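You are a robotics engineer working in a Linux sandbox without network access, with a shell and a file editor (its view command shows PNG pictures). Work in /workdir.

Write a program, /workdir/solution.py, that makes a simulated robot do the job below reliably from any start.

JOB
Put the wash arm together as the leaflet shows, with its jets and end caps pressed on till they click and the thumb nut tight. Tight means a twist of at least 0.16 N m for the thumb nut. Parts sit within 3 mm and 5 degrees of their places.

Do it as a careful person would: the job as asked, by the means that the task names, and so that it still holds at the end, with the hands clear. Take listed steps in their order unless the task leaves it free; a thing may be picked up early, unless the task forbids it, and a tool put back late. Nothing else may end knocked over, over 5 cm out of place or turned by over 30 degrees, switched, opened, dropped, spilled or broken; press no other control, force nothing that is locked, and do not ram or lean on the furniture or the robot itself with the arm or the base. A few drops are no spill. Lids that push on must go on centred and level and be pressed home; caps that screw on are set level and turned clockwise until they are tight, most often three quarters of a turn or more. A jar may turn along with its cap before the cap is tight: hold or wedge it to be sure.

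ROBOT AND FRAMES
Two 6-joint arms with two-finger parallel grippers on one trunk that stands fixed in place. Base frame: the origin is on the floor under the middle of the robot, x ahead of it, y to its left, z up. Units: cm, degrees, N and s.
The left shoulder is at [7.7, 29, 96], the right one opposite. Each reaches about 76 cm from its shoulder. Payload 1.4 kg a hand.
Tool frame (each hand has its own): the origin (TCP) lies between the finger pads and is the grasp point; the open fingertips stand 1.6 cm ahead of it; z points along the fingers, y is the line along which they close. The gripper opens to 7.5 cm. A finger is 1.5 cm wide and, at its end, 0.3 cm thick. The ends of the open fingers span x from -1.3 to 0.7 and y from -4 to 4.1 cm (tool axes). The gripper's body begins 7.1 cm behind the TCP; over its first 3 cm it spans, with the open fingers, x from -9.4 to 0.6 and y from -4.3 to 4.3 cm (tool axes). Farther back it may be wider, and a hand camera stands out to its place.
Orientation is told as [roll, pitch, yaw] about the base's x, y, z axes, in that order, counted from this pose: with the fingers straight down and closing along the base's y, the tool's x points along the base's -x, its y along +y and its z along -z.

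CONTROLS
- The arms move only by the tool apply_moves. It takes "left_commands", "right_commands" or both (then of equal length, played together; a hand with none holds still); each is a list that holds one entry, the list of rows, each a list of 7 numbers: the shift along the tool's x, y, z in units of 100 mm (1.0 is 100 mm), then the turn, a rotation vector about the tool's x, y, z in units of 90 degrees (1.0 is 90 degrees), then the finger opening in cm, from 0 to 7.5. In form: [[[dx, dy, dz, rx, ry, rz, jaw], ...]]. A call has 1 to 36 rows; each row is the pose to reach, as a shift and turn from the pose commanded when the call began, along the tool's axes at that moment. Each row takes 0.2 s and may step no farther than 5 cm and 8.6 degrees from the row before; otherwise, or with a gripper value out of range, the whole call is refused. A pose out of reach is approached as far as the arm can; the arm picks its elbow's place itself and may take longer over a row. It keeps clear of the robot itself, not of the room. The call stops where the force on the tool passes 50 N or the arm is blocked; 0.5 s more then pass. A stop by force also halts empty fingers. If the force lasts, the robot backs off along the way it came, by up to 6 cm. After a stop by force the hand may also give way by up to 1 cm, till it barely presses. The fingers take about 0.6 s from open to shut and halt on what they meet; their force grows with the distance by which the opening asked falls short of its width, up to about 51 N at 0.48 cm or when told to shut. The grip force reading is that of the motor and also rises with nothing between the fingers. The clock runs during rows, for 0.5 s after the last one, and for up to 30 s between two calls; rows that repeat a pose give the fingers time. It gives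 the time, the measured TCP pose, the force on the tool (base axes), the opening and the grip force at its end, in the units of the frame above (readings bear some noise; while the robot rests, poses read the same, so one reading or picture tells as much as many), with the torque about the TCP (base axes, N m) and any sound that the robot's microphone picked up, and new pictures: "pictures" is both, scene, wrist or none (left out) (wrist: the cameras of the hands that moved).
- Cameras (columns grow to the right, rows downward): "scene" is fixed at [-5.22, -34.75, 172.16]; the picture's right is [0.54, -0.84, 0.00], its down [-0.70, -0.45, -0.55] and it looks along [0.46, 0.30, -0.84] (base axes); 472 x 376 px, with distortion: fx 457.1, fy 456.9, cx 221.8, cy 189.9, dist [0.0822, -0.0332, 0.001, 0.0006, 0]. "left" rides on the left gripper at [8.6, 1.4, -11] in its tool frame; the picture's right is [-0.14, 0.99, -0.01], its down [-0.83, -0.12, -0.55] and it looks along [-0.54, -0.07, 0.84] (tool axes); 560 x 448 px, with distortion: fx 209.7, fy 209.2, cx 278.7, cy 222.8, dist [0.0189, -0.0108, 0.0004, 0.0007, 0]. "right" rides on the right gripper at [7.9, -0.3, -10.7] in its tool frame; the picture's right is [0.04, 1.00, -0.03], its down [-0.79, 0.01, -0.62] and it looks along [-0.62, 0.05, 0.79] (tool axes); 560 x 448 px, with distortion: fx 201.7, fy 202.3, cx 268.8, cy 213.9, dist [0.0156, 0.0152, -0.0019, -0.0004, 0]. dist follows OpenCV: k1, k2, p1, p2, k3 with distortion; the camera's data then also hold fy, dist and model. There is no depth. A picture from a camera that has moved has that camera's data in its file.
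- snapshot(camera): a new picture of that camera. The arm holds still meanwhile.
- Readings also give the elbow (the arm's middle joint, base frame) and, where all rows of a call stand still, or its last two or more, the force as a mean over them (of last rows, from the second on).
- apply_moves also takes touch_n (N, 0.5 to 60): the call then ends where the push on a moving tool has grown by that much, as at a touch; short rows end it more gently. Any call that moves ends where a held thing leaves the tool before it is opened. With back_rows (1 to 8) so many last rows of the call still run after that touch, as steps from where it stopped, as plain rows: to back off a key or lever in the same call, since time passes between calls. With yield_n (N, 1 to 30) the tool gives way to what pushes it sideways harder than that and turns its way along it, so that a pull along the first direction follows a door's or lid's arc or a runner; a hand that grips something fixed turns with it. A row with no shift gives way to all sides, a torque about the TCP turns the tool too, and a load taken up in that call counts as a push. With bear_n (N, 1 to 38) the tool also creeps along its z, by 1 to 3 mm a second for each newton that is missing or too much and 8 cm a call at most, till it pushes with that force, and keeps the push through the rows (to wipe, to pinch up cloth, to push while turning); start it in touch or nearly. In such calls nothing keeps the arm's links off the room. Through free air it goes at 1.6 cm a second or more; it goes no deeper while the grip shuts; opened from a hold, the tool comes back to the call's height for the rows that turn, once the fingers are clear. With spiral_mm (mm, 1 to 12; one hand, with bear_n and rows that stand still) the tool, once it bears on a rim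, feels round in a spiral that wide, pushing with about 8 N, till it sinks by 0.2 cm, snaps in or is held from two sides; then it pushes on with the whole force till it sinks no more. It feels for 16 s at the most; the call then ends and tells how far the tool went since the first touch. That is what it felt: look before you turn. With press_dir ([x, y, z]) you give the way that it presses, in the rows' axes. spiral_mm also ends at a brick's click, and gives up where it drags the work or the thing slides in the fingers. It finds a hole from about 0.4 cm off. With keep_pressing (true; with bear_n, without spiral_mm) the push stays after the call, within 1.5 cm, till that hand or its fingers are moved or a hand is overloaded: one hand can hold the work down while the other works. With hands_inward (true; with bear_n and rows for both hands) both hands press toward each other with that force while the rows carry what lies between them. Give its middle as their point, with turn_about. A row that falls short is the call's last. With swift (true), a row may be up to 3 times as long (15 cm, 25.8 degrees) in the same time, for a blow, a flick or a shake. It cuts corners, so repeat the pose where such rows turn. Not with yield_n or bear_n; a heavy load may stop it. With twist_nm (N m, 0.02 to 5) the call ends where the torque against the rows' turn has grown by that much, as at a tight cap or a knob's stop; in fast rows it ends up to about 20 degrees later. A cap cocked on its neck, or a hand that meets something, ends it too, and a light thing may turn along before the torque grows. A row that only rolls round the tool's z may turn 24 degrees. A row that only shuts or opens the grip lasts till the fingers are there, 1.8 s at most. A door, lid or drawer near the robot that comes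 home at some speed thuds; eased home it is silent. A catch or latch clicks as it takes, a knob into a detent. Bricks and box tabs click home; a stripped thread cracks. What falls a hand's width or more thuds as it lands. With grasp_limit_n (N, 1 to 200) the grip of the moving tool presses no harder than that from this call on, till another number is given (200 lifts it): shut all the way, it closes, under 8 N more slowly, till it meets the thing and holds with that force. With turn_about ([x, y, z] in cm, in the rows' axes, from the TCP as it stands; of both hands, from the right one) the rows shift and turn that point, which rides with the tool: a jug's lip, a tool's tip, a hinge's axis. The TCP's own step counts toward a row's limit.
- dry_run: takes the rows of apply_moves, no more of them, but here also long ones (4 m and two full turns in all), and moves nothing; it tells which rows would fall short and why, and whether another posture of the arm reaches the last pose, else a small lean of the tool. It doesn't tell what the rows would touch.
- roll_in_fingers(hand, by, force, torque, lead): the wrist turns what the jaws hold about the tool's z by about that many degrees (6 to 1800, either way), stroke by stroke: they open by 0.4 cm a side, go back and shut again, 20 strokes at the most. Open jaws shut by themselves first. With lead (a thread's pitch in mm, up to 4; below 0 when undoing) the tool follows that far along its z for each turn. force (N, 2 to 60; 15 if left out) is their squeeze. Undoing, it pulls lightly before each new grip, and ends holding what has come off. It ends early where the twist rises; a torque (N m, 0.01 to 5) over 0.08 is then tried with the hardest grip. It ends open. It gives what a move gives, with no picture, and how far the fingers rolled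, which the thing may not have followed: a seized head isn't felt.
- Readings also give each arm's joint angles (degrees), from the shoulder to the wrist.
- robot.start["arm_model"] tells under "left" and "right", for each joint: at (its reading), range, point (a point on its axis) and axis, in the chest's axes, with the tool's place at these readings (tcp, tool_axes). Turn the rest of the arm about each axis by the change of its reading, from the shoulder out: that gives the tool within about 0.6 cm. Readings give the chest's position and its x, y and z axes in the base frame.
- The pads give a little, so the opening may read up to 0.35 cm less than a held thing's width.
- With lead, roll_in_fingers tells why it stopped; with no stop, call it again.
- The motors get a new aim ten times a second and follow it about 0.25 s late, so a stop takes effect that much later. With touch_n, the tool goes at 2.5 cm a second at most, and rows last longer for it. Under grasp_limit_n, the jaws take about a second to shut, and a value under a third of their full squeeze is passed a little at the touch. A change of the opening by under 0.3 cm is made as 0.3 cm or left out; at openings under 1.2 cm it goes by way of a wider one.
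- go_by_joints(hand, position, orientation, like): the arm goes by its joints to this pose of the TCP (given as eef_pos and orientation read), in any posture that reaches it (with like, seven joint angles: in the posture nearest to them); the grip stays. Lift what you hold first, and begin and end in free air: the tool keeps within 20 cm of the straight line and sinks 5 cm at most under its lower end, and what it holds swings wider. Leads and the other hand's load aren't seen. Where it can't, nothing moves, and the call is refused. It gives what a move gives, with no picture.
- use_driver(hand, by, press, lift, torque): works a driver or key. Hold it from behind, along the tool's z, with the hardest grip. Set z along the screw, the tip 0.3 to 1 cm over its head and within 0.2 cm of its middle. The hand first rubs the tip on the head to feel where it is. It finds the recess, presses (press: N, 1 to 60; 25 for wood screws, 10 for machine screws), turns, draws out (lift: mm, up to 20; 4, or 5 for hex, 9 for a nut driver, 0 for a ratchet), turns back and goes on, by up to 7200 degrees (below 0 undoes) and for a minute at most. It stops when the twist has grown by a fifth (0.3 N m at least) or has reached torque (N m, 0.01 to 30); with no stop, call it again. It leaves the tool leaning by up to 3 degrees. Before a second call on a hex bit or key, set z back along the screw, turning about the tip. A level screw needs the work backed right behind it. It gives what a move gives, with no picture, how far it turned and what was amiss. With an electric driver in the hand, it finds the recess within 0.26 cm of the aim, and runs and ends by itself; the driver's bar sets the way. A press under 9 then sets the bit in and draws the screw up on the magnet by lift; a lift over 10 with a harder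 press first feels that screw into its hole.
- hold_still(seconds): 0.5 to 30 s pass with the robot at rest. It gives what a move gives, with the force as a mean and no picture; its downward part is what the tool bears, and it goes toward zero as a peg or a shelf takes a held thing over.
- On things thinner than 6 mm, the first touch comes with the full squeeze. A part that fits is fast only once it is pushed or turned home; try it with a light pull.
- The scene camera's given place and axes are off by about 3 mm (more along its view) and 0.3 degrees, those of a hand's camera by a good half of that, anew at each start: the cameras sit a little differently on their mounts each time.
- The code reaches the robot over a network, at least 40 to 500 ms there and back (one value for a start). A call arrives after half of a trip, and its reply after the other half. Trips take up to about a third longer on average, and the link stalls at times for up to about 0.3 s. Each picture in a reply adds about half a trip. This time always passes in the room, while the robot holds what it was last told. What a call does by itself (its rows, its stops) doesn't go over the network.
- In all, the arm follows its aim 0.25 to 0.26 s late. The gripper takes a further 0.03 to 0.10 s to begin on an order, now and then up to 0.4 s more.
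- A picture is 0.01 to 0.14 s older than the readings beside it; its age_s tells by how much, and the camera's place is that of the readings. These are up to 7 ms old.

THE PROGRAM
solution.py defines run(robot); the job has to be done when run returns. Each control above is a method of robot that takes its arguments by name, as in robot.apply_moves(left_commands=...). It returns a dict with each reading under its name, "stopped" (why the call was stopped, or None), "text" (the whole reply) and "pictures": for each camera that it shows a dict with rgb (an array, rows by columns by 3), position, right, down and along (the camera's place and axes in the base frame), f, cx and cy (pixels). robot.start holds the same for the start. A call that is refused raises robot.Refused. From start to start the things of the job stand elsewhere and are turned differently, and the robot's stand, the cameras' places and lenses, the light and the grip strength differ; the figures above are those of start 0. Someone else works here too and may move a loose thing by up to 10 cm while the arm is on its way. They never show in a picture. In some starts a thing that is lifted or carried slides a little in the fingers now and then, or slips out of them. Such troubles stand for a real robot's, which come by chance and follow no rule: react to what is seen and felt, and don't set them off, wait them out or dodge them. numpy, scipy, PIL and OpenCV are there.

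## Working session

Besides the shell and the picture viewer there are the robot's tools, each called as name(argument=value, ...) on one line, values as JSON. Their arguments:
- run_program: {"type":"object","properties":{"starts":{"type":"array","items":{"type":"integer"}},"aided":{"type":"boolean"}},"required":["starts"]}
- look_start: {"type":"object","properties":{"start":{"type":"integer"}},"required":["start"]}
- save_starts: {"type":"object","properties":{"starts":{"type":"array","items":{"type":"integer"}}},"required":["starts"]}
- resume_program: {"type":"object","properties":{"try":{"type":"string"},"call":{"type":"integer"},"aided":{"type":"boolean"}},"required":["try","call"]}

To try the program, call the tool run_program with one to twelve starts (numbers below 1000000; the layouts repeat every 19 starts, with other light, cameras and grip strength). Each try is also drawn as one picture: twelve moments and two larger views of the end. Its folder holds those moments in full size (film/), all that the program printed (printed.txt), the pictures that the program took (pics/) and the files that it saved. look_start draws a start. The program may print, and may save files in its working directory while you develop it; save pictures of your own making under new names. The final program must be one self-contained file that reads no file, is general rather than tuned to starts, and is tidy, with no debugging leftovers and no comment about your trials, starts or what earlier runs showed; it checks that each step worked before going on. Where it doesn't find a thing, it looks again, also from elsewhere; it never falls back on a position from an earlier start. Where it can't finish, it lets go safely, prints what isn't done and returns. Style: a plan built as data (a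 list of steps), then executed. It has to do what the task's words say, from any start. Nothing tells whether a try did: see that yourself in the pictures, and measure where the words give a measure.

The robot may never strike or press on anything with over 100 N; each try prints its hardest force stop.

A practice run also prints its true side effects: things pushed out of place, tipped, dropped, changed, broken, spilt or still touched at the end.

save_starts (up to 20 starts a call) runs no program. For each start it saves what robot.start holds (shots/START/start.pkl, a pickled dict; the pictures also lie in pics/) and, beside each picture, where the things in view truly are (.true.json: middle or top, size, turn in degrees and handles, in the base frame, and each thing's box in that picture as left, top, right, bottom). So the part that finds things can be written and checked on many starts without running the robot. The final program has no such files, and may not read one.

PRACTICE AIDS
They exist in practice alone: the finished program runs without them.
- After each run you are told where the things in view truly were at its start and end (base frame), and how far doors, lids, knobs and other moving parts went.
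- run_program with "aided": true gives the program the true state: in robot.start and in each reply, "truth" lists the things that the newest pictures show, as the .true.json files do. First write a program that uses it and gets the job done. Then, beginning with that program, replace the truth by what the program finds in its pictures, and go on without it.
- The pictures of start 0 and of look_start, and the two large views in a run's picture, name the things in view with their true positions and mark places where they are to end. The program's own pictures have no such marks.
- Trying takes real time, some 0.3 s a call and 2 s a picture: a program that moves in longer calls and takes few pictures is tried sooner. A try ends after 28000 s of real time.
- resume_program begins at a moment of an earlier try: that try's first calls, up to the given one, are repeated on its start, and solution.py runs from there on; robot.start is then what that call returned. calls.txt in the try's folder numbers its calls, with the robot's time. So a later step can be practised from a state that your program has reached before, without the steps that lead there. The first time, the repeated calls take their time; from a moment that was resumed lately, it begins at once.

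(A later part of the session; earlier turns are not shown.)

```bash
cd /workdir && ls && wc -l src/*.py && cat src/1_head.py src/2_filter.py
```

```text
build.py
data
dev
leaf.py
pics
runs
shots
solution.py
src
start0
v
  147 src/1_head.py
  118 src/2_filter.py
  240 src/3_view.py
   77 src/4_model.py
  266 src/5_world.py
  194 src/6_arm.py
   53 src/7_plan.py
  357 src/8_job.py
 1452 total
"""Puts the wash arm together as its leaflet shows.

One Kalman filter holds the places of all things and the errors of both arms, and
every hand picture refines it. PLAN lists the leaflet's steps; each is carried out
and checked before the next. Lengths are in cm and angles in radians unless a name
says otherwise. The table frame is the base frame moved up to the table top.
"""
import itertools
from dataclasses import dataclass, field

import cv2
import numpy as np
from scipy.spatial import cKDTree
from scipy.spatial.transform import Rotation

DEG = np.pi / 180
UP = np.array([0.0, 0.0, 1.0])


@dataclass(frozen=True)
class Shape:
    """A round thing at its nominal size, and the colour of its upper face."""
    profile: tuple                  # (radius, height) from the foot up
    bore: float = 0.0               # radius of the hole seen from above
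    flat: bool = False              # measured by its upper face, not by its outline
    hue: tuple = None               # middle and spread, in degrees
    grey: tuple = None              # least and greatest brightness against the table's

    @property
    def radius(self):
        return max(radius for radius, _ in self.profile)

    @property
    def height(self):
        return self.profile[-1][1]

    @property
    def centre(self):
        """The height of the point that pictures measure."""
        return self.height if self.flat else self.height / 2

    @property
    def steel(self):
        return not (self.hue or self.grey)


def drum(radius, height, bevel=0.05):
    return (radius - bevel, 0), (radius, bevel), (radius, height - bevel), (radius - bevel, height)


JET = ((0.75, 0), (0.8, 0.05), (0.8, 1.2), (0.5, 1.7))
SHAPES = {
    "wash jet": Shape(JET, hue=(222, 22)),
    "wide jet": Shape(JET, hue=(2, 24)),
    "end cap": Shape(drum(1.15, 1.5, 0.15), grey=(0, 0.65)),
    "bearing sleeve": Shape(drum(1.2, 2.0), 0.65, flat=True, grey=(0.6, 9)),
    "rinse arm": Shape(drum(1.6, 1.5), 0.65, flat=True, grey=(0, 1)),
    "thrust ring": Shape(drum(1.25, 1.1), 0.65, hue=(128, 28)),
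    "thumb nut": Shape(drum(1.5, 1.6), 0.42, flat=True, hue=(45, 18)),
    "nipple": Shape(drum(0.35, 0.8), 0.2, flat=True),
    "spigot": Shape(drum(0.65, 0.8), 0.4, flat=True),
    "nozzle": Shape(((0.42, 0), (0.17, 0.35))),
}

# The wash arm and the rinse arm at nominal size: places along them, and heights.
NIPPLES = (-12.6, -10.0, -7.4, -4.8, 4.8, 7.4, 10.0, 12.6)
SPIGOTS = (-15.6, 15.6)
NOZZLES = (-12.0, -8.4, -4.8, 4.8, 8.4, 12.0)
DECK, NIPPLE_TOP, HUB_TOP, SHAFT_TOP, SPINDLE_TOP = 1.8, 2.6, 2.4, 7.0, 8.6
NOZZLE_FOOT = 1.5
TRAY_FLOOR = 0.4
FOOTPRINTS = {"wash arm": (15.6, 2.6), "rinse arm": (12.0, 1.2)}    # half length, half width
BODIES = {      # upright cylinders that stand for them: place along, top, radius
    "wash arm": [(at, DECK, 2.4 - abs(at) / 20) for at in range(-16, 17, 2)]
    + [(0, HUB_TOP, 2.8), (0, SPINDLE_TOP, 0.6)],
    "rinse arm": [(at, NOZZLE_FOOT, 0.8) for at in np.linspace(-12.4, 12.4, 25)],
}
ROWS = {
    "wash arm": [("nipple", at, DECK) for at in NIPPLES]
    + [("spigot", at, DECK) for at in SPIGOTS],
    "rinse arm": [("rinse arm", 0.0, 0.0)] + [("nozzle", at, NOZZLE_FOOT) for at in NOZZLES],
}

# A finger in tool axes, from tip to root: z, least x, greatest x, thickness.
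FINGER = np.array([[1.6, -0.5, 0.55, 0.25], [-1.4, -3.2, 0.7, 0.65],
                   [-5.4, -7.0, 0.7, 2.35], [-6.6, -8.0, 0.7, 2.35]])


class Trouble(Exception):
    """A step did not go as planned."""


# ---------------------------------------------------------------- geometry

def turn(vector):
    return cv2.Rodrigues(np.asarray(vector, float))[0]


def turn_vector(matrix):
    return Rotation.from_matrix(matrix).as_rotvec()


def pose(rotation=np.eye(3), position=(0, 0, 0)):
    matrix = np.eye(4)
    matrix[:3, :3], matrix[:3, 3] = rotation, position
    return matrix


def inverse(matrix):
    return pose(matrix[:3, :3].T, -matrix[:3, 3] @ matrix[:3, :3])


def apply(matrix, points):
    return np.asarray(points) @ matrix[:3, :3].T + matrix[:3, 3]


def shifted(matrix, shift):
    return pose(matrix[:3, :3], matrix[:3, 3] + shift)


def difference(goal, start):
    """The shift and the turn, in fixed axes, that lead from one pose to another."""
    return np.r_[goal[:3, 3] - start[:3, 3], turn_vector(goal[:3, :3] @ start[:3, :3].T)]


def direction(angle):
    return np.array([np.cos(angle), np.sin(angle), 0.0])


def bearing(vector):
    return np.arctan2(vector[1], vector[0])


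def heading_of(tool):
    return bearing(tool[:3, 1]) - np.pi / 2


def wrap(angle, period=2 * np.pi):
    return (angle + period / 2) % period - period / 2


def length(vectors):
    return np.linalg.norm(vectors, axis=-1)


CIRCLE = np.array([direction(a) for a in np.arange(48) * np.pi / 24])
FINGERS_DOWN = np.diag([-1.0, 1.0, -1.0])
# ---------------------------------------------------------------- estimation

class Filter:
    """An extended Kalman filter over named blocks of numbers."""

    def __init__(self):
        self.mean, self.cov, self.slots = np.zeros(0), np.zeros((0, 0)), {}

    def __getitem__(self, key):
        return self.mean[self.slots[key]]

    def sigma(self, key):
        return np.sqrt(np.diag(self.cov)[self.slots[key]])

    def add(self, key, mean, sigma):
        self.slots[key] = len(self.mean) + np.arange(len(sigma))
        self.mean = np.r_[self.mean, mean + np.zeros(len(sigma))]
        self.cov = np.pad(self.cov, (0, len(sigma)))
        self.loosen(key, sigma)

    def drop(self, key):
        gone = self.slots.pop(key)
        self.mean = np.delete(self.mean, gone)
        self.cov = np.delete(np.delete(self.cov, gone, 0), gone, 1)
        self.slots = {k: slot - len(gone) * (slot > gone[0]) for k, slot in self.slots.items()}

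    def loosen(self, key, sigma):
        self.cov[self.slots[key], self.slots[key]] += np.square(sigma)

    def fade(self, key, kept, sigma):
        """Lets a block with a lasting spread of sigma forget all but a share of its value."""
        slot = self.slots[key]
        self.mean[slot] *= kept
        self.cov[slot] *= kept
        self.cov[:, slot] *= kept
        self.loosen(key, np.multiply(sigma, np.sqrt(1 - kept ** 2)))

    def linearise(self, function, keys):
        """The value and the Jacobian of a function that reads the given blocks."""
        value = np.ravel(function())
        jacobian = np.zeros((len(value), len(self.mean)))
        for index in np.unique(np.concatenate([self.slots[key] for key in keys])):
            self.mean[index] += 1e-5
            jacobian[:, index] = (np.ravel(function()) - value) / 1e-5
            self.mean[index] -= 1e-5
        return value, jacobian

    def redefine(self, key, function, keys):
        value, jacobian = self.linearise(function, keys)
        change = np.eye(len(self.mean))
        change[self.slots[key]] = jacobian
        self.mean[self.slots[key]] = value
        self.cov = change @ self.cov @ change.T

    def observe(self, function, keys, measured, sigma):
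        """Takes in rows of measurements, discounting wild ones; tells which rows fit."""
        measured = np.atleast_2d(measured)
        sigma = sigma + np.zeros(measured.shape)
        prior, doubt = self.mean.copy(), np.ones((len(measured), 1))
        for _ in range(4):
            value, jacobian = self.linearise(function, keys)
            surprise = measured.ravel() - value + jacobian @ (self.mean - prior)
            reach = self.cov @ jacobian.T
            for _ in range(6):
                weight = np.linalg.inv(jacobian @ reach + np.diag((sigma ** 2 * doubt).ravel()))
                step = reach @ weight @ surprise
                rest = (surprise - jacobian @ step).reshape(measured.shape)
                misfit = length(rest / sigma)
                doubt = 1 + (misfit[:, None] / 2.5) ** 4
            self.mean = prior + step
            if np.abs((measured - np.reshape(function(), rest.shape) - rest) / sigma).max() < 0.3:
                break
        self.cov -= reach @ weight @ reach.T
        self.cov = (self.cov + self.cov.T) / 2
        return misfit < 3.5


def associate(pixels, cov, blobs, noise):
    """Pairs expected marks with blobs so that the pairs agree with each other.

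    pixels and cov are the marks' expected places and joint covariance; blobs holds the
    candidates of each mark. Gives the pairing's score and the marks' likeliest places.
    """
    owner = np.repeat(np.arange(len(blobs)), [len(found) for found in blobs])
    if not len(owner):
        return 0.0, pixels
    spots, index = np.vstack(blobs), np.arange(len(blobs))
    noise = noise ** 2 + 0.002 * np.diag(cov).reshape(-1, 2).sum(1)

    def rate(mean, spread):
        own = spread.reshape(len(index), 2, -1, 2)[index, :, index] + noise[:, None, None] * np.eye(2)
        miss = spots - mean[owner]
        distance = np.einsum("ni,nij,nj->n", miss, np.linalg.inv(own)[owner], miss)
        gain = 7 - distance / 2 - np.log(np.linalg.det(own))[owner] / 2
        return np.where(distance < 14, gain, -np.inf), own

    def grow(pick):
        mean, spread, free, total = pixels, cov, np.ones(len(owner), bool), 0.0
        gain, own = rate(mean, spread)
        picks = []
        while np.isfinite(gain[pick]):
            mark = owner[pick]
            total += gain[pick]
            picks.append(pick)
            link = spread[:, 2 * mark:2 * mark + 2]
            pull = link @ np.linalg.inv(own[mark])
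            mean = mean + (pull @ (spots[pick] - mean[mark])).reshape(-1, 2)
            spread = spread - pull @ link.T
            free &= (owner != mark) & (length(spots - spots[pick]) > 2)
            gain, own = rate(mean, spread)
            gain[~free] = -np.inf
            pick = gain.argmax()
        mean[owner[picks]] = spots[picks]
        return total, mean

    first, _ = rate(pixels, cov)
    tries = [grow(pick) for pick in np.argsort(-first)[:40] if np.isfinite(first[pick])]
    return max(tries, key=lambda result: result[0], default=(0.0, pixels))
```

```bash
cd /workdir && cat src/3_view.py src/4_model.py
```

```text
# ---------------------------------------------------------------- pictures

def sample(image, pixels):
    pixels = np.asarray(pixels, np.float32)
    values = cv2.remap(image, pixels.reshape(len(pixels), -1, 2), None, cv2.INTER_LINEAR,
                       borderMode=cv2.BORDER_REPLICATE)
    return values.reshape(pixels.shape[:-1] + image.shape[2:])


def blur(image, sigma):
    return cv2.GaussianBlur(image, (0, 0), sigma)


def hull(pixels):
    return cv2.convexHull(np.float32(pixels))[:, 0]


def contour(pixels, count):
    """Evenly spaced points round some pixels, and their outward normals."""
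    ring = hull(pixels).astype(float)
    ring = np.vstack([ring, ring[:1]])
    run = np.r_[0, np.cumsum(length(np.diff(ring, axis=0)))]
    stops = np.linspace(0, run[-1], count, endpoint=False)
    points = np.c_[np.interp(stops, run, ring[:, 0]), np.interp(stops, run, ring[:, 1])]
    along = np.roll(points, -1, 0) - np.roll(points, 1, 0)
    return points, along[:, ::-1] * [1, -1] / (length(along)[:, None] + 1e-9)


def finger_corners(side, opening, sections):
    return np.array([(x, side * (opening / 2 + 0.065 + y), z) for z, back, front, thickness in sections
                     for x in (back, front) for y in (0, thickness)])


class View:
    """One picture of a hand camera; pose is the camera's place in the table frame."""
    CELL = 0.2
    RANGE = 52.0

    def __init__(self, picture, mount, opening):
        self.focal = np.array([picture["f"], picture.get("fy", picture["f"])])
        self.middle = np.array([picture["cx"], picture["cy"]])
        self.distortion = np.array(picture.get("dist", np.zeros(5)), float)
        rgb = np.float32(picture["rgb"])
        self.size = np.array(rgb.shape[1::-1])
        self.pose = mount
        self.free = self.beside_gripper(opening)
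        some = rgb[::4, ::4].reshape(-1, 3)
        some = some[some.max(1) <= max(250, np.percentile(some.max(1), 50))]
        white = np.median(some[some.min(1) >= np.percentile(some.min(1), 75)], axis=0)
        self.colour = rgb / np.maximum(white, 1)
        self.shade = np.log(self.colour.mean(2) + 0.1)

    def beside_gripper(self, opening):
        """A mask that is 1 where the gripper leaves the view free."""
        mask = np.ones(self.size[::-1], np.uint8)
        solids = [list(itertools.product((-9.4, 0.7), (-4.5, 4.5), (-6.4, -10.5)))]
        for side, k in itertools.product((-1, 1), range(len(FINGER) - 1)):
            solids.append(finger_corners(side, opening, FINGER[k:k + 2]))
        for corners in solids:
            cv2.fillConvexPoly(mask, np.int32(hull(self.project(corners)).round()), 0)
        return np.float32(cv2.erode(mask, np.ones((5, 5)), borderValue=0))

    def project(self, points):
        local = (np.asarray(points, float) - self.pose[:3, 3]) @ self.pose[:3, :3]
        depth = np.maximum(local[..., 2], 0.5)
        x, y = local[..., 0] / depth, local[..., 1] / depth
        k1, k2, p1, p2, k3 = self.distortion
        r = np.minimum(x * x + y * y, 3.5)
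        stretch = 1 + r * (k1 + r * (k2 + r * k3)) + np.clip(2 * (p1 * y + p2 * x), -0.1, 0.1)
        return np.stack([x * stretch + p2 * r, y * stretch + p1 * r], -1) * self.focal + self.middle

    def ground(self, pixels, height):
        """Where the rays through some pixels meet a level."""
        plain = (np.reshape(pixels, (-1, 1, 2)) - self.middle) / self.focal
        if not len(plain):
            return np.zeros((0, 3))
        plain = cv2.undistortPointsIter(plain, np.eye(3), self.distortion, None, None, (3, 30, 1e-8))
        rays = np.c_[plain[:, 0], np.ones(len(plain))] @ self.pose[:3, :3].T
        return self.pose[:3, 3] + rays * (height - self.pose[2, 3]) / np.minimum(rays[:, 2:], -0.02)

    def distance(self, points):
        return length(points - self.pose[:3, 3])

    def steepness(self, points):
        return (self.pose[2, 3] - points[..., 2]) / self.distance(points)

    def sharpness(self, points):
        """Pixels to the cm at some points."""
        return self.focal[0] / self.distance(points)

    def shows(self, points):
        near = (self.distance(points) < self.RANGE) & (self.steepness(points) > 0.3)
        return near & (sample(self.free, self.project(points)) > 0.5)

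    def blobs(self):
        """For each shape, the pixels at which something of its size and colour shows."""
        ahead = direction(bearing(np.cross(UP, self.pose[:3, 0])) + np.pi)
        depth, width = np.mgrid[-8:54:self.CELL, -48:48:self.CELL]
        plane = (np.r_[self.pose[:2, 3], 1.8] + depth[..., None] * ahead
                 + width[..., None] * np.cross(UP, ahead))
        pixels = self.project(plane)
        valid = self.shows(plane)
        colour = sample(blur(self.colour, 0.7), pixels)
        shade = np.log(colour.mean(2) + 0.1)
        red, green, blue = cv2.split(colour / (colour.max(2, keepdims=True) + 0.1))
        _, saturation, value = cv2.split(cv2.cvtColor(colour + 0.03, cv2.COLOR_RGB2HSV))
        likeness = {
            "wash jet": np.maximum(blue - np.maximum(red, green), 0),
            "wide jet": np.maximum(red - np.maximum(green, blue), 0),
            "thrust ring": np.maximum(green - np.maximum(red, blue), 0),
            "thumb nut": np.maximum(np.minimum(red, green) - blue, 0),
            "end cap": np.clip(1.3 - 3 * saturation, 0, 1) * np.clip(2.6 - 3.5 * value, 0, 1),
            "nozzle": shade,
        }
        found = {}
        for kind, shape in SHAPES.items():
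            radius = shape.radius if kind in likeness else shape.bore
            sigma = max(0.8 * radius, 0.28) / self.CELL
            smooth = blur(likeness.get(kind, -shade), sigma)
            xx, xy, yy = (cv2.Sobel(smooth, -1, 2 - k, k) / 4 for k in range(3))
            peak = -((xx + yy) / 2 + np.hypot((xx - yy) / 2, xy)) * sigma ** 2
            top = (peak == cv2.dilate(peak, np.ones((7, 7)))) & (peak > 0.015) & valid
            found[kind] = pixels[top][np.argsort(-peak[top])[:80 if shape.steel else 14]]
        return found

    def roughness(self, spot):
        """A cost that is near 0 where the table looks bare all round a spot."""
        disc = spot + CIRCLE[:, None] * np.linspace(0, 3, 13)[:, None]
        colour = np.log(sample(blur(self.colour, 1.2), self.project(disc)) + 0.1)
        steps = np.abs(colour[:, 2:] - colour[:, :-2]).max((1, 2))
        return np.percentile(steps, 85) / 0.02 + 10 * (1 - self.shows(disc).mean())

    def fingertip(self, side, opening):
        """The pixel of a finger's foremost inner corner, or None; pose has to be the mount's."""
        corners = finger_corners(side, opening, FINGER[:2])
        points, normals = contour(self.project(corners), 120)
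        tip = self.project(corners[2])
        used = length(points - tip) < 14
        move, _, quality = self.fit_edges(points[used], normals[used], np.ones(used.sum(), bool), 8, 100)
        return tip + move if quality > 0.75 else None

    def silhouette(self, kind, foot, scale):
        rings = [CIRCLE * radius + UP * height for radius, height in SHAPES[kind].profile]
        return self.project(foot + scale * np.vstack(rings))

    def measure(self, kind, foot, scale, seed, free=None, search=2.0, least=0.6, sure=False):
        """Fits a shape's edges near the seed pixel; gives its pixel, or None if it isn't there."""
        shape = SHAPES[kind]
        free = self.free if free is None else free
        shift = seed - self.project(foot + UP * shape.centre * scale)

        def ring(radius):
            return self.project(foot + scale * (UP * shape.height + CIRCLE * radius))

        outer = ring(shape.radius - 0.03) if shape.flat else self.silhouette(kind, foot, scale)
        curves = [contour(outer, 40)] + [contour(ring(shape.bore), 24) for _ in range(shape.bore > 0)]
        points, normals = (np.vstack(part) for part in zip(*curves))
        hollow = np.arange(len(points)) >= 40
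        radius = length(curves[0][0] - curves[0][0].mean(0)).mean()
        if shape.steel and shape.bore:
            points, normals, hollow, search = points[hollow], normals[hollow], hollow[hollow], search + radius
        shown = sample(free, points + shift) > 0.5
        if shown.mean() < (0.8 if shape.steel else 0.35):
            return None
        move, growth, quality = self.fit_edges(points[shown] + shift, normals[shown], hollow[shown],
                                               search + 0.2 * radius)
        self.last = dict(growth=growth[0], bore=growth[1], quality=quality, radius=radius, shown=shown.mean())
        if quality < least or np.abs(growth).max() > 0.8 + 0.1 * radius:
            return None
        if shape.steel or sure:
            return seed + move

        def tint(radius):
            pixels = ring(radius) + shift + move
            pixels = pixels[sample(free, pixels) >= sample(free, pixels).max()]
            median = np.median(sample(self.colour, pixels), axis=0) + np.float32(0.03)
            return cv2.cvtColor(median[None, None], cv2.COLOR_RGB2HSV)[0, 0]

        hue, saturation, value = tint((max(shape.bore, 0.5) + shape.profile[-1][0]) / 2)
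        holed = tint(0.2)[2] < 0.75 * value
        self.last.update(hue=hue, sat=saturation, value=value, hole=tint(0.2)[2] / value)
        if shape.hue:
            right = abs(wrap(hue - shape.hue[0], 360)) < shape.hue[1] and saturation > 0.2
        else:
            right = saturation < 0.3 and shape.grey[0] < value < shape.grey[1] and holed == (shape.bore > 0)
        return seed + move if right else None

    def fit_edges(self, points, normals, hollow, search, firmness=3.0):
        """Shifts curves onto the picture's edges; the hollow points have to be darker inside.

        Gives the shift, how much outline and hole had to swell, and how well the edges agree.
        """
        def step(middles, half):
            inner, outer = (sample(self.colour, middles + side * normals) for side in (-half, half))
            darker = np.log((outer.sum(-1) + 0.3) / (inner.sum(-1) + 0.3))
            return np.where(hollow, np.maximum(darker, 0), length(outer - inner))

        ticks = np.linspace(-search, search, 2 * int(np.clip(1.5 * search, 4, 14)) + 1)
        shifts = np.stack(np.meshgrid(ticks, ticks), -1).reshape(-1, 2)
        score = np.sqrt(step(points + shifts[:, None], 1.0)).mean(1)
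        fit = np.r_[shifts[np.argmax(score * (1 - 0.1 * (length(shifts) / search) ** 2))], 0, 0]
        slopes = np.c_[normals, ~hollow, hollow]
        for reach in (2.5, 1.8, 1.8):
            ticks = np.arange(-reach - 0.5, reach + 0.6, 0.25)[:, None]
            swell = (slopes[:, 2:] @ fit[2:] + ticks)[..., None]
            edges = step(points + fit[:2] + normals * swell, 0.75)
            peak = np.argmax(edges * np.exp(-0.5 * (ticks / reach) ** 2), axis=0)
            contrast = edges[peak, np.arange(len(peak))]
            crest = np.maximum(edges - 0.6 * contrast, 1e-9) * (np.abs(ticks - ticks[peak, 0]) < 1.6)
            offset = (crest * ticks).sum(0) / crest.sum(0)
            weight = np.minimum(contrast / 0.07, 1) / (1 + (offset / 0.6) ** 2)
            stiffness = np.array([0, 0, firmness, firmness])
            fit += np.linalg.solve(slopes.T * weight @ slopes + np.diag(stiffness + 0.1),
                                   slopes.T * weight @ offset - stiffness * fit)
        return fit[:2], fit[2:], weight.mean()


def find_rows(points, stations, slack):
    """The likeliest (middle, angle) of a row of marks at the stations, among some points."""
    stations = np.sort(stations)
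    first, second = np.triu_indices(len(points), 1)
    span = length(points[second] - points[first])
    guesses = []
    for a, b in itertools.combinations(stations, 2):
        near = np.abs(span / (b - a) - 1) < slack
        if b - a < 0.3 * np.ptp(stations) or not near.any():
            continue
        start, step = points[first[near]], (points[second] - points[first])[near] / (b - a)
        places = np.r_[stations, (stations[1:] + stations[:-1]) / 2, 0]
        for bend in np.linspace(-1, 1, 5) * slack / 50:
            along = places - a + bend * (places - a) * (places - b)
            spots = start[:, None] + step[:, None] * along[:, None]
            hit = np.exp(-(cKDTree(points).query(spots)[0] / 0.45) ** 2)
            score = hit[:, :len(stations)].sum(1) - hit[:, len(stations):-1].sum(1)
            guesses += [(score[k], spots[k, -1], bearing(step[k])) for k in np.argsort(-score)[:3]]
    rows = []
    for score, middle, angle in sorted(guesses, key=lambda guess: -guess[0]):
        if score > 0.62 * len(stations) and all(length(middle - other) > 1.5 for other, _ in rows):
            rows.append((middle, angle))
    return rows[:3]
# ---------------------------------------------------------------- the arms' geometry

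class Linkage:
    """One arm's kinematics, both as its motors read them and as they truly are."""
    JOINTS = [0, 1, 3, 4, 5, 6]
    FIELD = np.array([0.15] * 3 + [0.1 * DEG] * 3)   # error that changes smoothly with the posture
    PLAY = np.array([0.3 * DEG])                     # slack of the first joint

    def __init__(self, side, start, state):
        model, chest = start["arm_model"][side], np.array(start["chest position"])
        self.side, self.state = side, state
        self.zero = np.radians(model["at"])[self.JOINTS]
        self.limits = np.radians(model["range"])[self.JOINTS]
        self.pivots = np.array(model["point"])[self.JOINTS] + chest
        self.axes = np.array(model["axis"])[self.JOINTS]
        self.axes /= length(self.axes)[:, None]
        axes = Rotation.from_matrix(np.transpose(model["tool_axes"])).as_matrix()
        self.home = pose(axes, model["tcp"] + chest)
        self.base = self.pivots[0] * [1, 1, 0]
        errors = {
            "offsets": np.array([1.0, 2.5, 3.0, 4.5, 2.0, 2.0]) * DEG,
            "sag": [0.02, 0.02],
            "base": [0.8, 0.5, 0.8, 0.8 * DEG, 0.8 * DEG],
            "field": self.FIELD,
            "play": self.PLAY,
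            "mount": [0.2] * 3 + [0.2 * DEG] * 3,
        }
        for name, sigma in errors.items():
            state.add((side, name), 0, sigma)
        self.keys = [(side, name) for name in errors] + ["table"]
        self.memo = None, None

    def forward(self, joints):
        """The pose that the motors read at these joint angles, and its Jacobian."""
        chain, axes, pivots = np.eye(4), [], []
        for axis, pivot, angle in zip(self.axes, self.pivots, joints - self.zero):
            axes.append(chain[:3, :3] @ axis)
            pivots.append(apply(chain, pivot))
            rotation = turn(axis * angle)
            chain = chain @ pose(rotation, pivot - rotation @ pivot)
        chain = chain @ self.home
        return chain, np.hstack([np.cross(axes, chain[:3, 3] - pivots), axes]).T

    def true(self, joints):
        """The tool's true pose in the table frame, and its Jacobian."""
        blocks = [self.state[key] for key in self.keys]
        inputs = np.concatenate([joints] + blocks).tobytes()
        if inputs != self.memo[0]:
            offsets, sag, base, field_error, play, _, table = blocks
            levers = self.forward(joints)[1][2, 1:3] / 40
            tool, jacobian = self.forward(joints + offsets + np.r_[play, sag * levers, 0, 0, 0])
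            tilt = turn(np.r_[base[3:], 0])
            tool = pose(tilt, base[:3] + self.pivots[0] - tilt @ self.pivots[0] - UP * table) @ tool
            tool = pose(turn(field_error[3:]) @ tool[:3, :3], tool[:3, 3] + field_error[:3])
            self.memo = inputs, (tool, jacobian)
        return self.memo[1]

    def solve(self, goal, joints, model=None):
        """Joint angles near the given ones that bring the tool to a pose, or None."""
        for _ in range(20):
            tool, jacobian = (model or self.true)(joints)
            error = difference(goal, tool)
            if np.abs(error).max() < 1e-4:
                return joints
            step = np.linalg.solve(jacobian, error)
            joints = joints + step * min(1, 0.3 / np.abs(step).max())
        return None

    def read(self, reply):
        """The tool's pose as a reply gives it, and the joint angles that agree with it."""
        rotation = Rotation.from_euler("xyz", reply[f"{self.side}_orientation"], degrees=True)
        tool = pose(rotation.as_matrix() @ FINGERS_DOWN, reply[f"{self.side}_eef_pos"])
        joints = np.radians(reply[f"{self.side}_joint angles"])[self.JOINTS]
        rough, jacobian = self.forward(joints)
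        weight = np.repeat([0.05 ** 2, 1.0], 3)
        normal = jacobian.T * weight @ jacobian + np.eye(6)
        return tool, joints + np.linalg.solve(normal, jacobian.T * weight @ difference(tool, rough))
```

```bash
cd /workdir && cat src/5_world.py
```

```text
# ---------------------------------------------------------------- the things on the table

@dataclass(eq=False)
class Thing:
    """A rigid thing; the filter holds its foot's x, y, z and its angle under this key."""
    name: str
    marks: list                     # (shape, place along the thing, height)
    holder: object = None           # the arm that carries it
    grip: np.ndarray = None         # from the table frame at the grasp to tool axes
    level: float = None             # the height of what it stands on, once that is sure
    trust: float = 0.0
    seen: list = field(default_factory=list)    # its marks found in the last picture
    missed: list = field(default_factory=list)  # those that should have been found


class World:
    """All that is known of the table and the things on it."""

    def __init__(self, start):
        self.state = Filter()
        self.state.add("table", start["chest position"][2] - 22, [2.0])
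        self.state.add("scale", 1, [0.05])
        self.things = []

    @property
    def scale(self):
        return self.state["scale"][0]

    def named(self, name):
        return sorted((thing for thing in self.things if thing.name == name), key=lambda t: -t.trust)

    def place(self, thing):
        """A thing's foot and angle in the table frame."""
        block = self.state[thing]
        if thing.holder is None:
            return block
        frame = thing.holder.tool() @ thing.grip
        return np.r_[apply(frame, block[:3]), bearing(frame[:3, :3] @ direction(block[3]))]

    def point(self, thing, along=0.0, height=0.0):
        """A point of a thing, given at the thing's nominal size, in the table frame."""
        block = self.state[thing]
        point = block[:3] + self.scale * (direction(block[3]) * along + UP * height)
        return point if thing.holder is None else apply(thing.holder.tool() @ thing.grip, point)

    def centre(self, thing, mark):
        kind, along, height = mark
        return self.point(thing, along, height + SHAPES[kind].centre)

    def add(self, name, foot, angle=0.0, marks=None):
        thing = Thing(name, list(marks or ROWS.get(name, [(name, 0.0, 0.0)])))
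        height, spread = (0.0, 0.0) if name == "wash arm" else (0.8 * TRAY_FLOOR, 0.2)
        self.state.add(thing, np.r_[foot[:2], height, angle], [3, 3, spread, 0.2])
        self.things.append(thing)
        return thing

    def remove(self, thing):
        self.things.remove(thing)
        self.state.drop(thing)

    def attach(self, thing, arm):
        """From now on the thing rides with an arm's tool."""
        grip = inverse(arm.tool())

        def carried():
            frame, block = inverse(arm.tool() @ grip), self.state[thing]
            return np.r_[apply(frame, block[:3]), block[3] + frame[1, 0]]

        self.state.redefine(thing, carried, arm.links.keys + [thing])
        thing.holder, thing.grip, arm.load = arm, grip, thing

    def detach(self, thing):
        self.state.redefine(thing, lambda: self.place(thing), thing.holder.links.keys + [thing])
        thing.holder.load = thing.holder = None

    def carrying(self, thing, foot, heading):
        """The tool pose at a heading that holds a thing upright with its foot at a point."""
        at_grasp = inverse(thing.grip)
        spin = turn(UP * (heading - heading_of(at_grasp)))
        return pose(spin, foot - spin @ self.state[thing][:3]) @ at_grasp

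    def look(self, arm, picture):
        """Takes in a picture of an arm's camera."""
        view = View(picture, arm.mount(), arm.width)
        if arm.load is None and arm.width > 2.5 and arm.pad()[2] > 4.5:
            self.sight_fingers(arm, view)
        view.pose = arm.tool() @ arm.mount()
        if arm.load:
            self.follow_slip(arm, view)
        blobs = view.blobs()
        marks = self.expected(view, [t for t in self.things if t.holder in (None, arm)])
        for thing in self.things:
            thing.seen, thing.missed = [], []
        self.take_in(arm, view, marks, self.match(arm, view, blobs, marks)[1])
        for thing in self.things:
            if thing.seen or thing.missed:
                share = len(thing.seen) / len(thing.seen + thing.missed)
                weight = min(2, 30 / view.distance(self.point(thing))) ** 2
                thing.trust = min(thing.trust + (1 if share > 0.5 else -0.7) * weight, 8)
        for thing in self.things[:]:
            if thing.trust < 0 and thing.holder is None and thing.name != "wash arm":
                self.remove(thing)
        self.find_bars(arm, view, blobs)
        self.find_parts(arm, view, blobs)
        self.settle_levels()
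        return view

    def sight_fingers(self, arm, view):
        """Learns from the open fingertips how the camera sits on the hand."""
        tips = {side: view.fingertip(side, arm.width) for side in (-1, 1)}
        tips = {side: pixel for side, pixel in tips.items() if pixel is not None}

        def pixels():
            view.pose = arm.mount()
            return view.project([finger_corners(side, arm.width, FINGER)[2] for side in tips])

        if len(tips) == 2:
            self.state.observe(pixels, [(arm.side, "mount")], list(tips.values()), 0.6)

    def follow_slip(self, arm, view):
        """Moves a held thing to where it shows, if it has slid in the fingers."""
        thing, mark = arm.load, arm.load.marks[0]
        seed = view.project(self.centre(thing, mark))
        pixel = view.measure(mark[0], self.point(thing), self.scale, seed, search=8, sure=True)
        if pixel is not None and length(pixel - seed) > 1.2:
            self.state.loosen(thing, [0.08, 0.08, 0.4, 0.03])
            self.state.observe(*self.predictor(arm, view, [(thing, mark)]), pixel, 0.7)

    def expected(self, view, things):
        marks = [(thing, mark) for thing in things for mark in thing.marks]
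        return [(thing, mark) for thing, mark in marks
                if view.shows(self.centre(thing, mark) + CIRCLE[::12] * 0.2).any()]

    def predictor(self, arm, view, marks):
        """A function that gives the marks' pixels, and the blocks that it reads."""
        def pixels():
            view.pose = arm.tool() @ arm.mount()
            return view.project([self.centre(thing, mark) for thing, mark in marks])

        return pixels, arm.links.keys + ["scale"] + [thing for thing, _ in marks]

    def match(self, arm, view, blobs, marks):
        if not marks:
            return 0.0, []
        pixels, jacobian = self.state.linearise(*self.predictor(arm, view, marks))
        noise = [0.6 + 0.15 * view.sharpness(self.centre(*pair)) for pair in marks]
        return associate(pixels.reshape(-1, 2), jacobian @ self.state.cov @ jacobian.T,
                         [blobs[mark[0]][:0 if thing.holder else None] for thing, mark in marks], np.array(noise))

    def take_in(self, arm, view, marks, seeds):
        """Measures marks near their seed pixels, the nearest first, and updates the filter."""
        free, found = view.free.copy(), []
        ranges = [view.distance(self.centre(*pair)) for pair in marks]
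        for index in np.argsort(ranges):
            thing, mark = marks[index]
            kind, foot, seed = mark[0], self.point(thing, *mark[1:]), seeds[index]
            pixel = view.measure(kind, foot, self.scale, seed, free, sure=thing is arm.load)
            outline = view.silhouette(kind, foot, self.scale) + seed - view.project(self.centre(thing, mark))
            clear = sample(free, outline).mean()
            faint = SHAPES[kind].steel and SHAPES[kind].bore * view.sharpness(foot) * view.steepness(foot) < 1.3
            if pixel is not None:
                sigma = (0.2 + 0.01 * ranges[index]) * (3 - 2 * clear) + 0.2 * faint * view.sharpness(foot)
                found.append((marks[index], pixel, [sigma]))
            elif clear > 0.8:
                thing.missed.append(mark)
            if not SHAPES[kind].steel and (pixel is not None or thing.holder):
                edge = np.int32(hull(outline).round())
                cv2.polylines(cv2.fillConvexPoly(free, edge, 0), [edge], True, 0, 3)
        if found:
            pairs, pixels, sigmas = zip(*found)
            fits = self.state.observe(*self.predictor(arm, view, pairs), pixels, np.array(sigmas))
            for (thing, mark), fit in zip(pairs, fits):
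                (thing.seen if fit else thing.missed).append(mark)
        view.pose = arm.tool() @ arm.mount()

    def find_row(self, arm, view, blobs, name, marks):
        """Searches a whole picture for the wash arm or the rinse arm; gives its middle and angle."""
        heights = {kind: height + SHAPES[kind].centre for kind, _, height in marks}
        points = np.vstack([view.ground(blobs[kind], height) for kind, height in heights.items()])
        rows = []
        for middle, angle in find_rows(points, sorted({along for _, along, _ in marks}), 0.2):
            trial = self.add(name, middle, angle, marks)
            pairs = self.expected(view, [trial])
            score, seeds = self.match(arm, view, blobs, pairs)
            count = sum(view.measure(mark[0], self.point(trial, *mark[1:]), self.scale, seed) is not None
                        for (_, mark), seed in zip(pairs, seeds))
            self.remove(trial)
            if count >= 0.8 * len(marks):
                rows.append((score, middle, angle % np.pi))
        return max(rows, key=lambda row: row[0])[1:] if rows else None

    def find_bars(self, arm, view, blobs):
        """Finds the wash arm and the rinse arm where they are unknown or have been moved."""
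        for name in ROWS:
            old = next(iter(self.named(name)), None)
            if old and (old.holder or len(old.seen) > len(old.missed)):
                continue
            row = self.find_row(arm, view, blobs, name, old.marks if old else ROWS[name])
            if row is None:
                continue
            thing = old or self.add(name, *row)
            if old:
                _, _, height, angle = self.state[old]
                self.state.drop(old)
                self.state.add(old, np.r_[row[0][:2], height, angle + wrap(row[1] - angle, np.pi)],
                               [3, 3, 0.3 * (name != "wash arm"), 0.2])
            thing.trust, thing.seen, thing.missed = 3, [], []
            marks = self.expected(view, [thing])
            self.take_in(arm, view, marks, self.match(arm, view, blobs, marks)[1])

    def find_parts(self, arm, view, blobs):
        """Adds the small parts that a picture shows where none was known."""
        marks, seeds = [], []
        for kind, shape in SHAPES.items():
            if shape.steel or kind in ROWS:
                continue
            for seed, centre in zip(blobs[kind], view.ground(blobs[kind], TRAY_FLOOR + shape.centre)):
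                foot = centre - UP * shape.centre
                near = [thing for thing in self.things if self.gap(thing, foot) < 0.8 * shape.radius]
                if view.distance(foot) > 45 or any(t.name in ROWS or not t.missed for t in near):
                    continue
                pixel = view.measure(kind, foot, self.scale, seed, least=0.72)
                if pixel is not None and not self.explained(view, pixel, marks):
                    for thing in near:
                        self.remove(thing)
                    thing = self.add(kind, view.ground(pixel, TRAY_FLOOR + shape.centre)[0])
                    thing.trust = min(2, 30 / view.distance(foot)) ** 2 / 2
                    marks.append((thing, thing.marks[0]))
                    seeds.append(pixel)
        self.take_in(arm, view, marks, seeds)

    def explained(self, view, pixel, new_marks):
        """Whether a pixel lies on a mark that is accounted for."""
        marks = new_marks + [(thing, mark) for thing in self.things
                             for mark in (thing.marks if thing.holder or thing.name in ROWS else thing.seen)]
        outlines = (view.silhouette(mark[0], self.point(thing, *mark[1:]), self.scale) for thing, mark in marks)
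        return any(cv2.pointPolygonTest(hull(outline), tuple(pixel), True) > -1 for outline in outlines)

    def gap(self, thing, point):
        """The level distance from a thing's edge to a point."""
        half, radius = FOOTPRINTS.get(thing.name) or (0.0, SHAPES[thing.name].radius)
        place = self.place(thing)
        offset, axis = (point - place[:3]) * [1, 1, 0], direction(place[3])
        along = np.clip(offset @ axis, -half * self.scale, half * self.scale)
        return length(offset - np.multiply.outer(along, axis)) - radius * self.scale

    def settle_levels(self):
        """Sets loose things on the tray's floor or on the table once it is sure which."""
        for thing in self.things:
            if thing.level is None and thing.holder is None and thing.name != "wash arm":
                height, sigma = self.state[thing][2], self.state.sigma(thing)[2]
                odds = TRAY_FLOOR * (height - TRAY_FLOOR / 2) / sigma ** 2
                if abs(odds) > 7:
                    thing.level = TRAY_FLOOR * (odds > 0)
                    self.state.observe(lambda: self.state[thing][2], [thing], thing.level, 0.02)

    def posts(self, without=None):
        """All that stands on the table, as rows of x, y, top and radius of upright cylinders."""
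        rows = [[0, 0, 0, 0]]
        for thing in self.things:
            if thing is without or thing.holder:
                continue
            posts = [(along, height + SHAPES[kind].height, SHAPES[kind].radius) for kind, along, height in thing.marks]
            rows += [np.r_[self.point(thing, along, top), radius * self.scale]
                     for along, top, radius in posts + BODIES.get(thing.name, [])]
        return np.array(rows)
```

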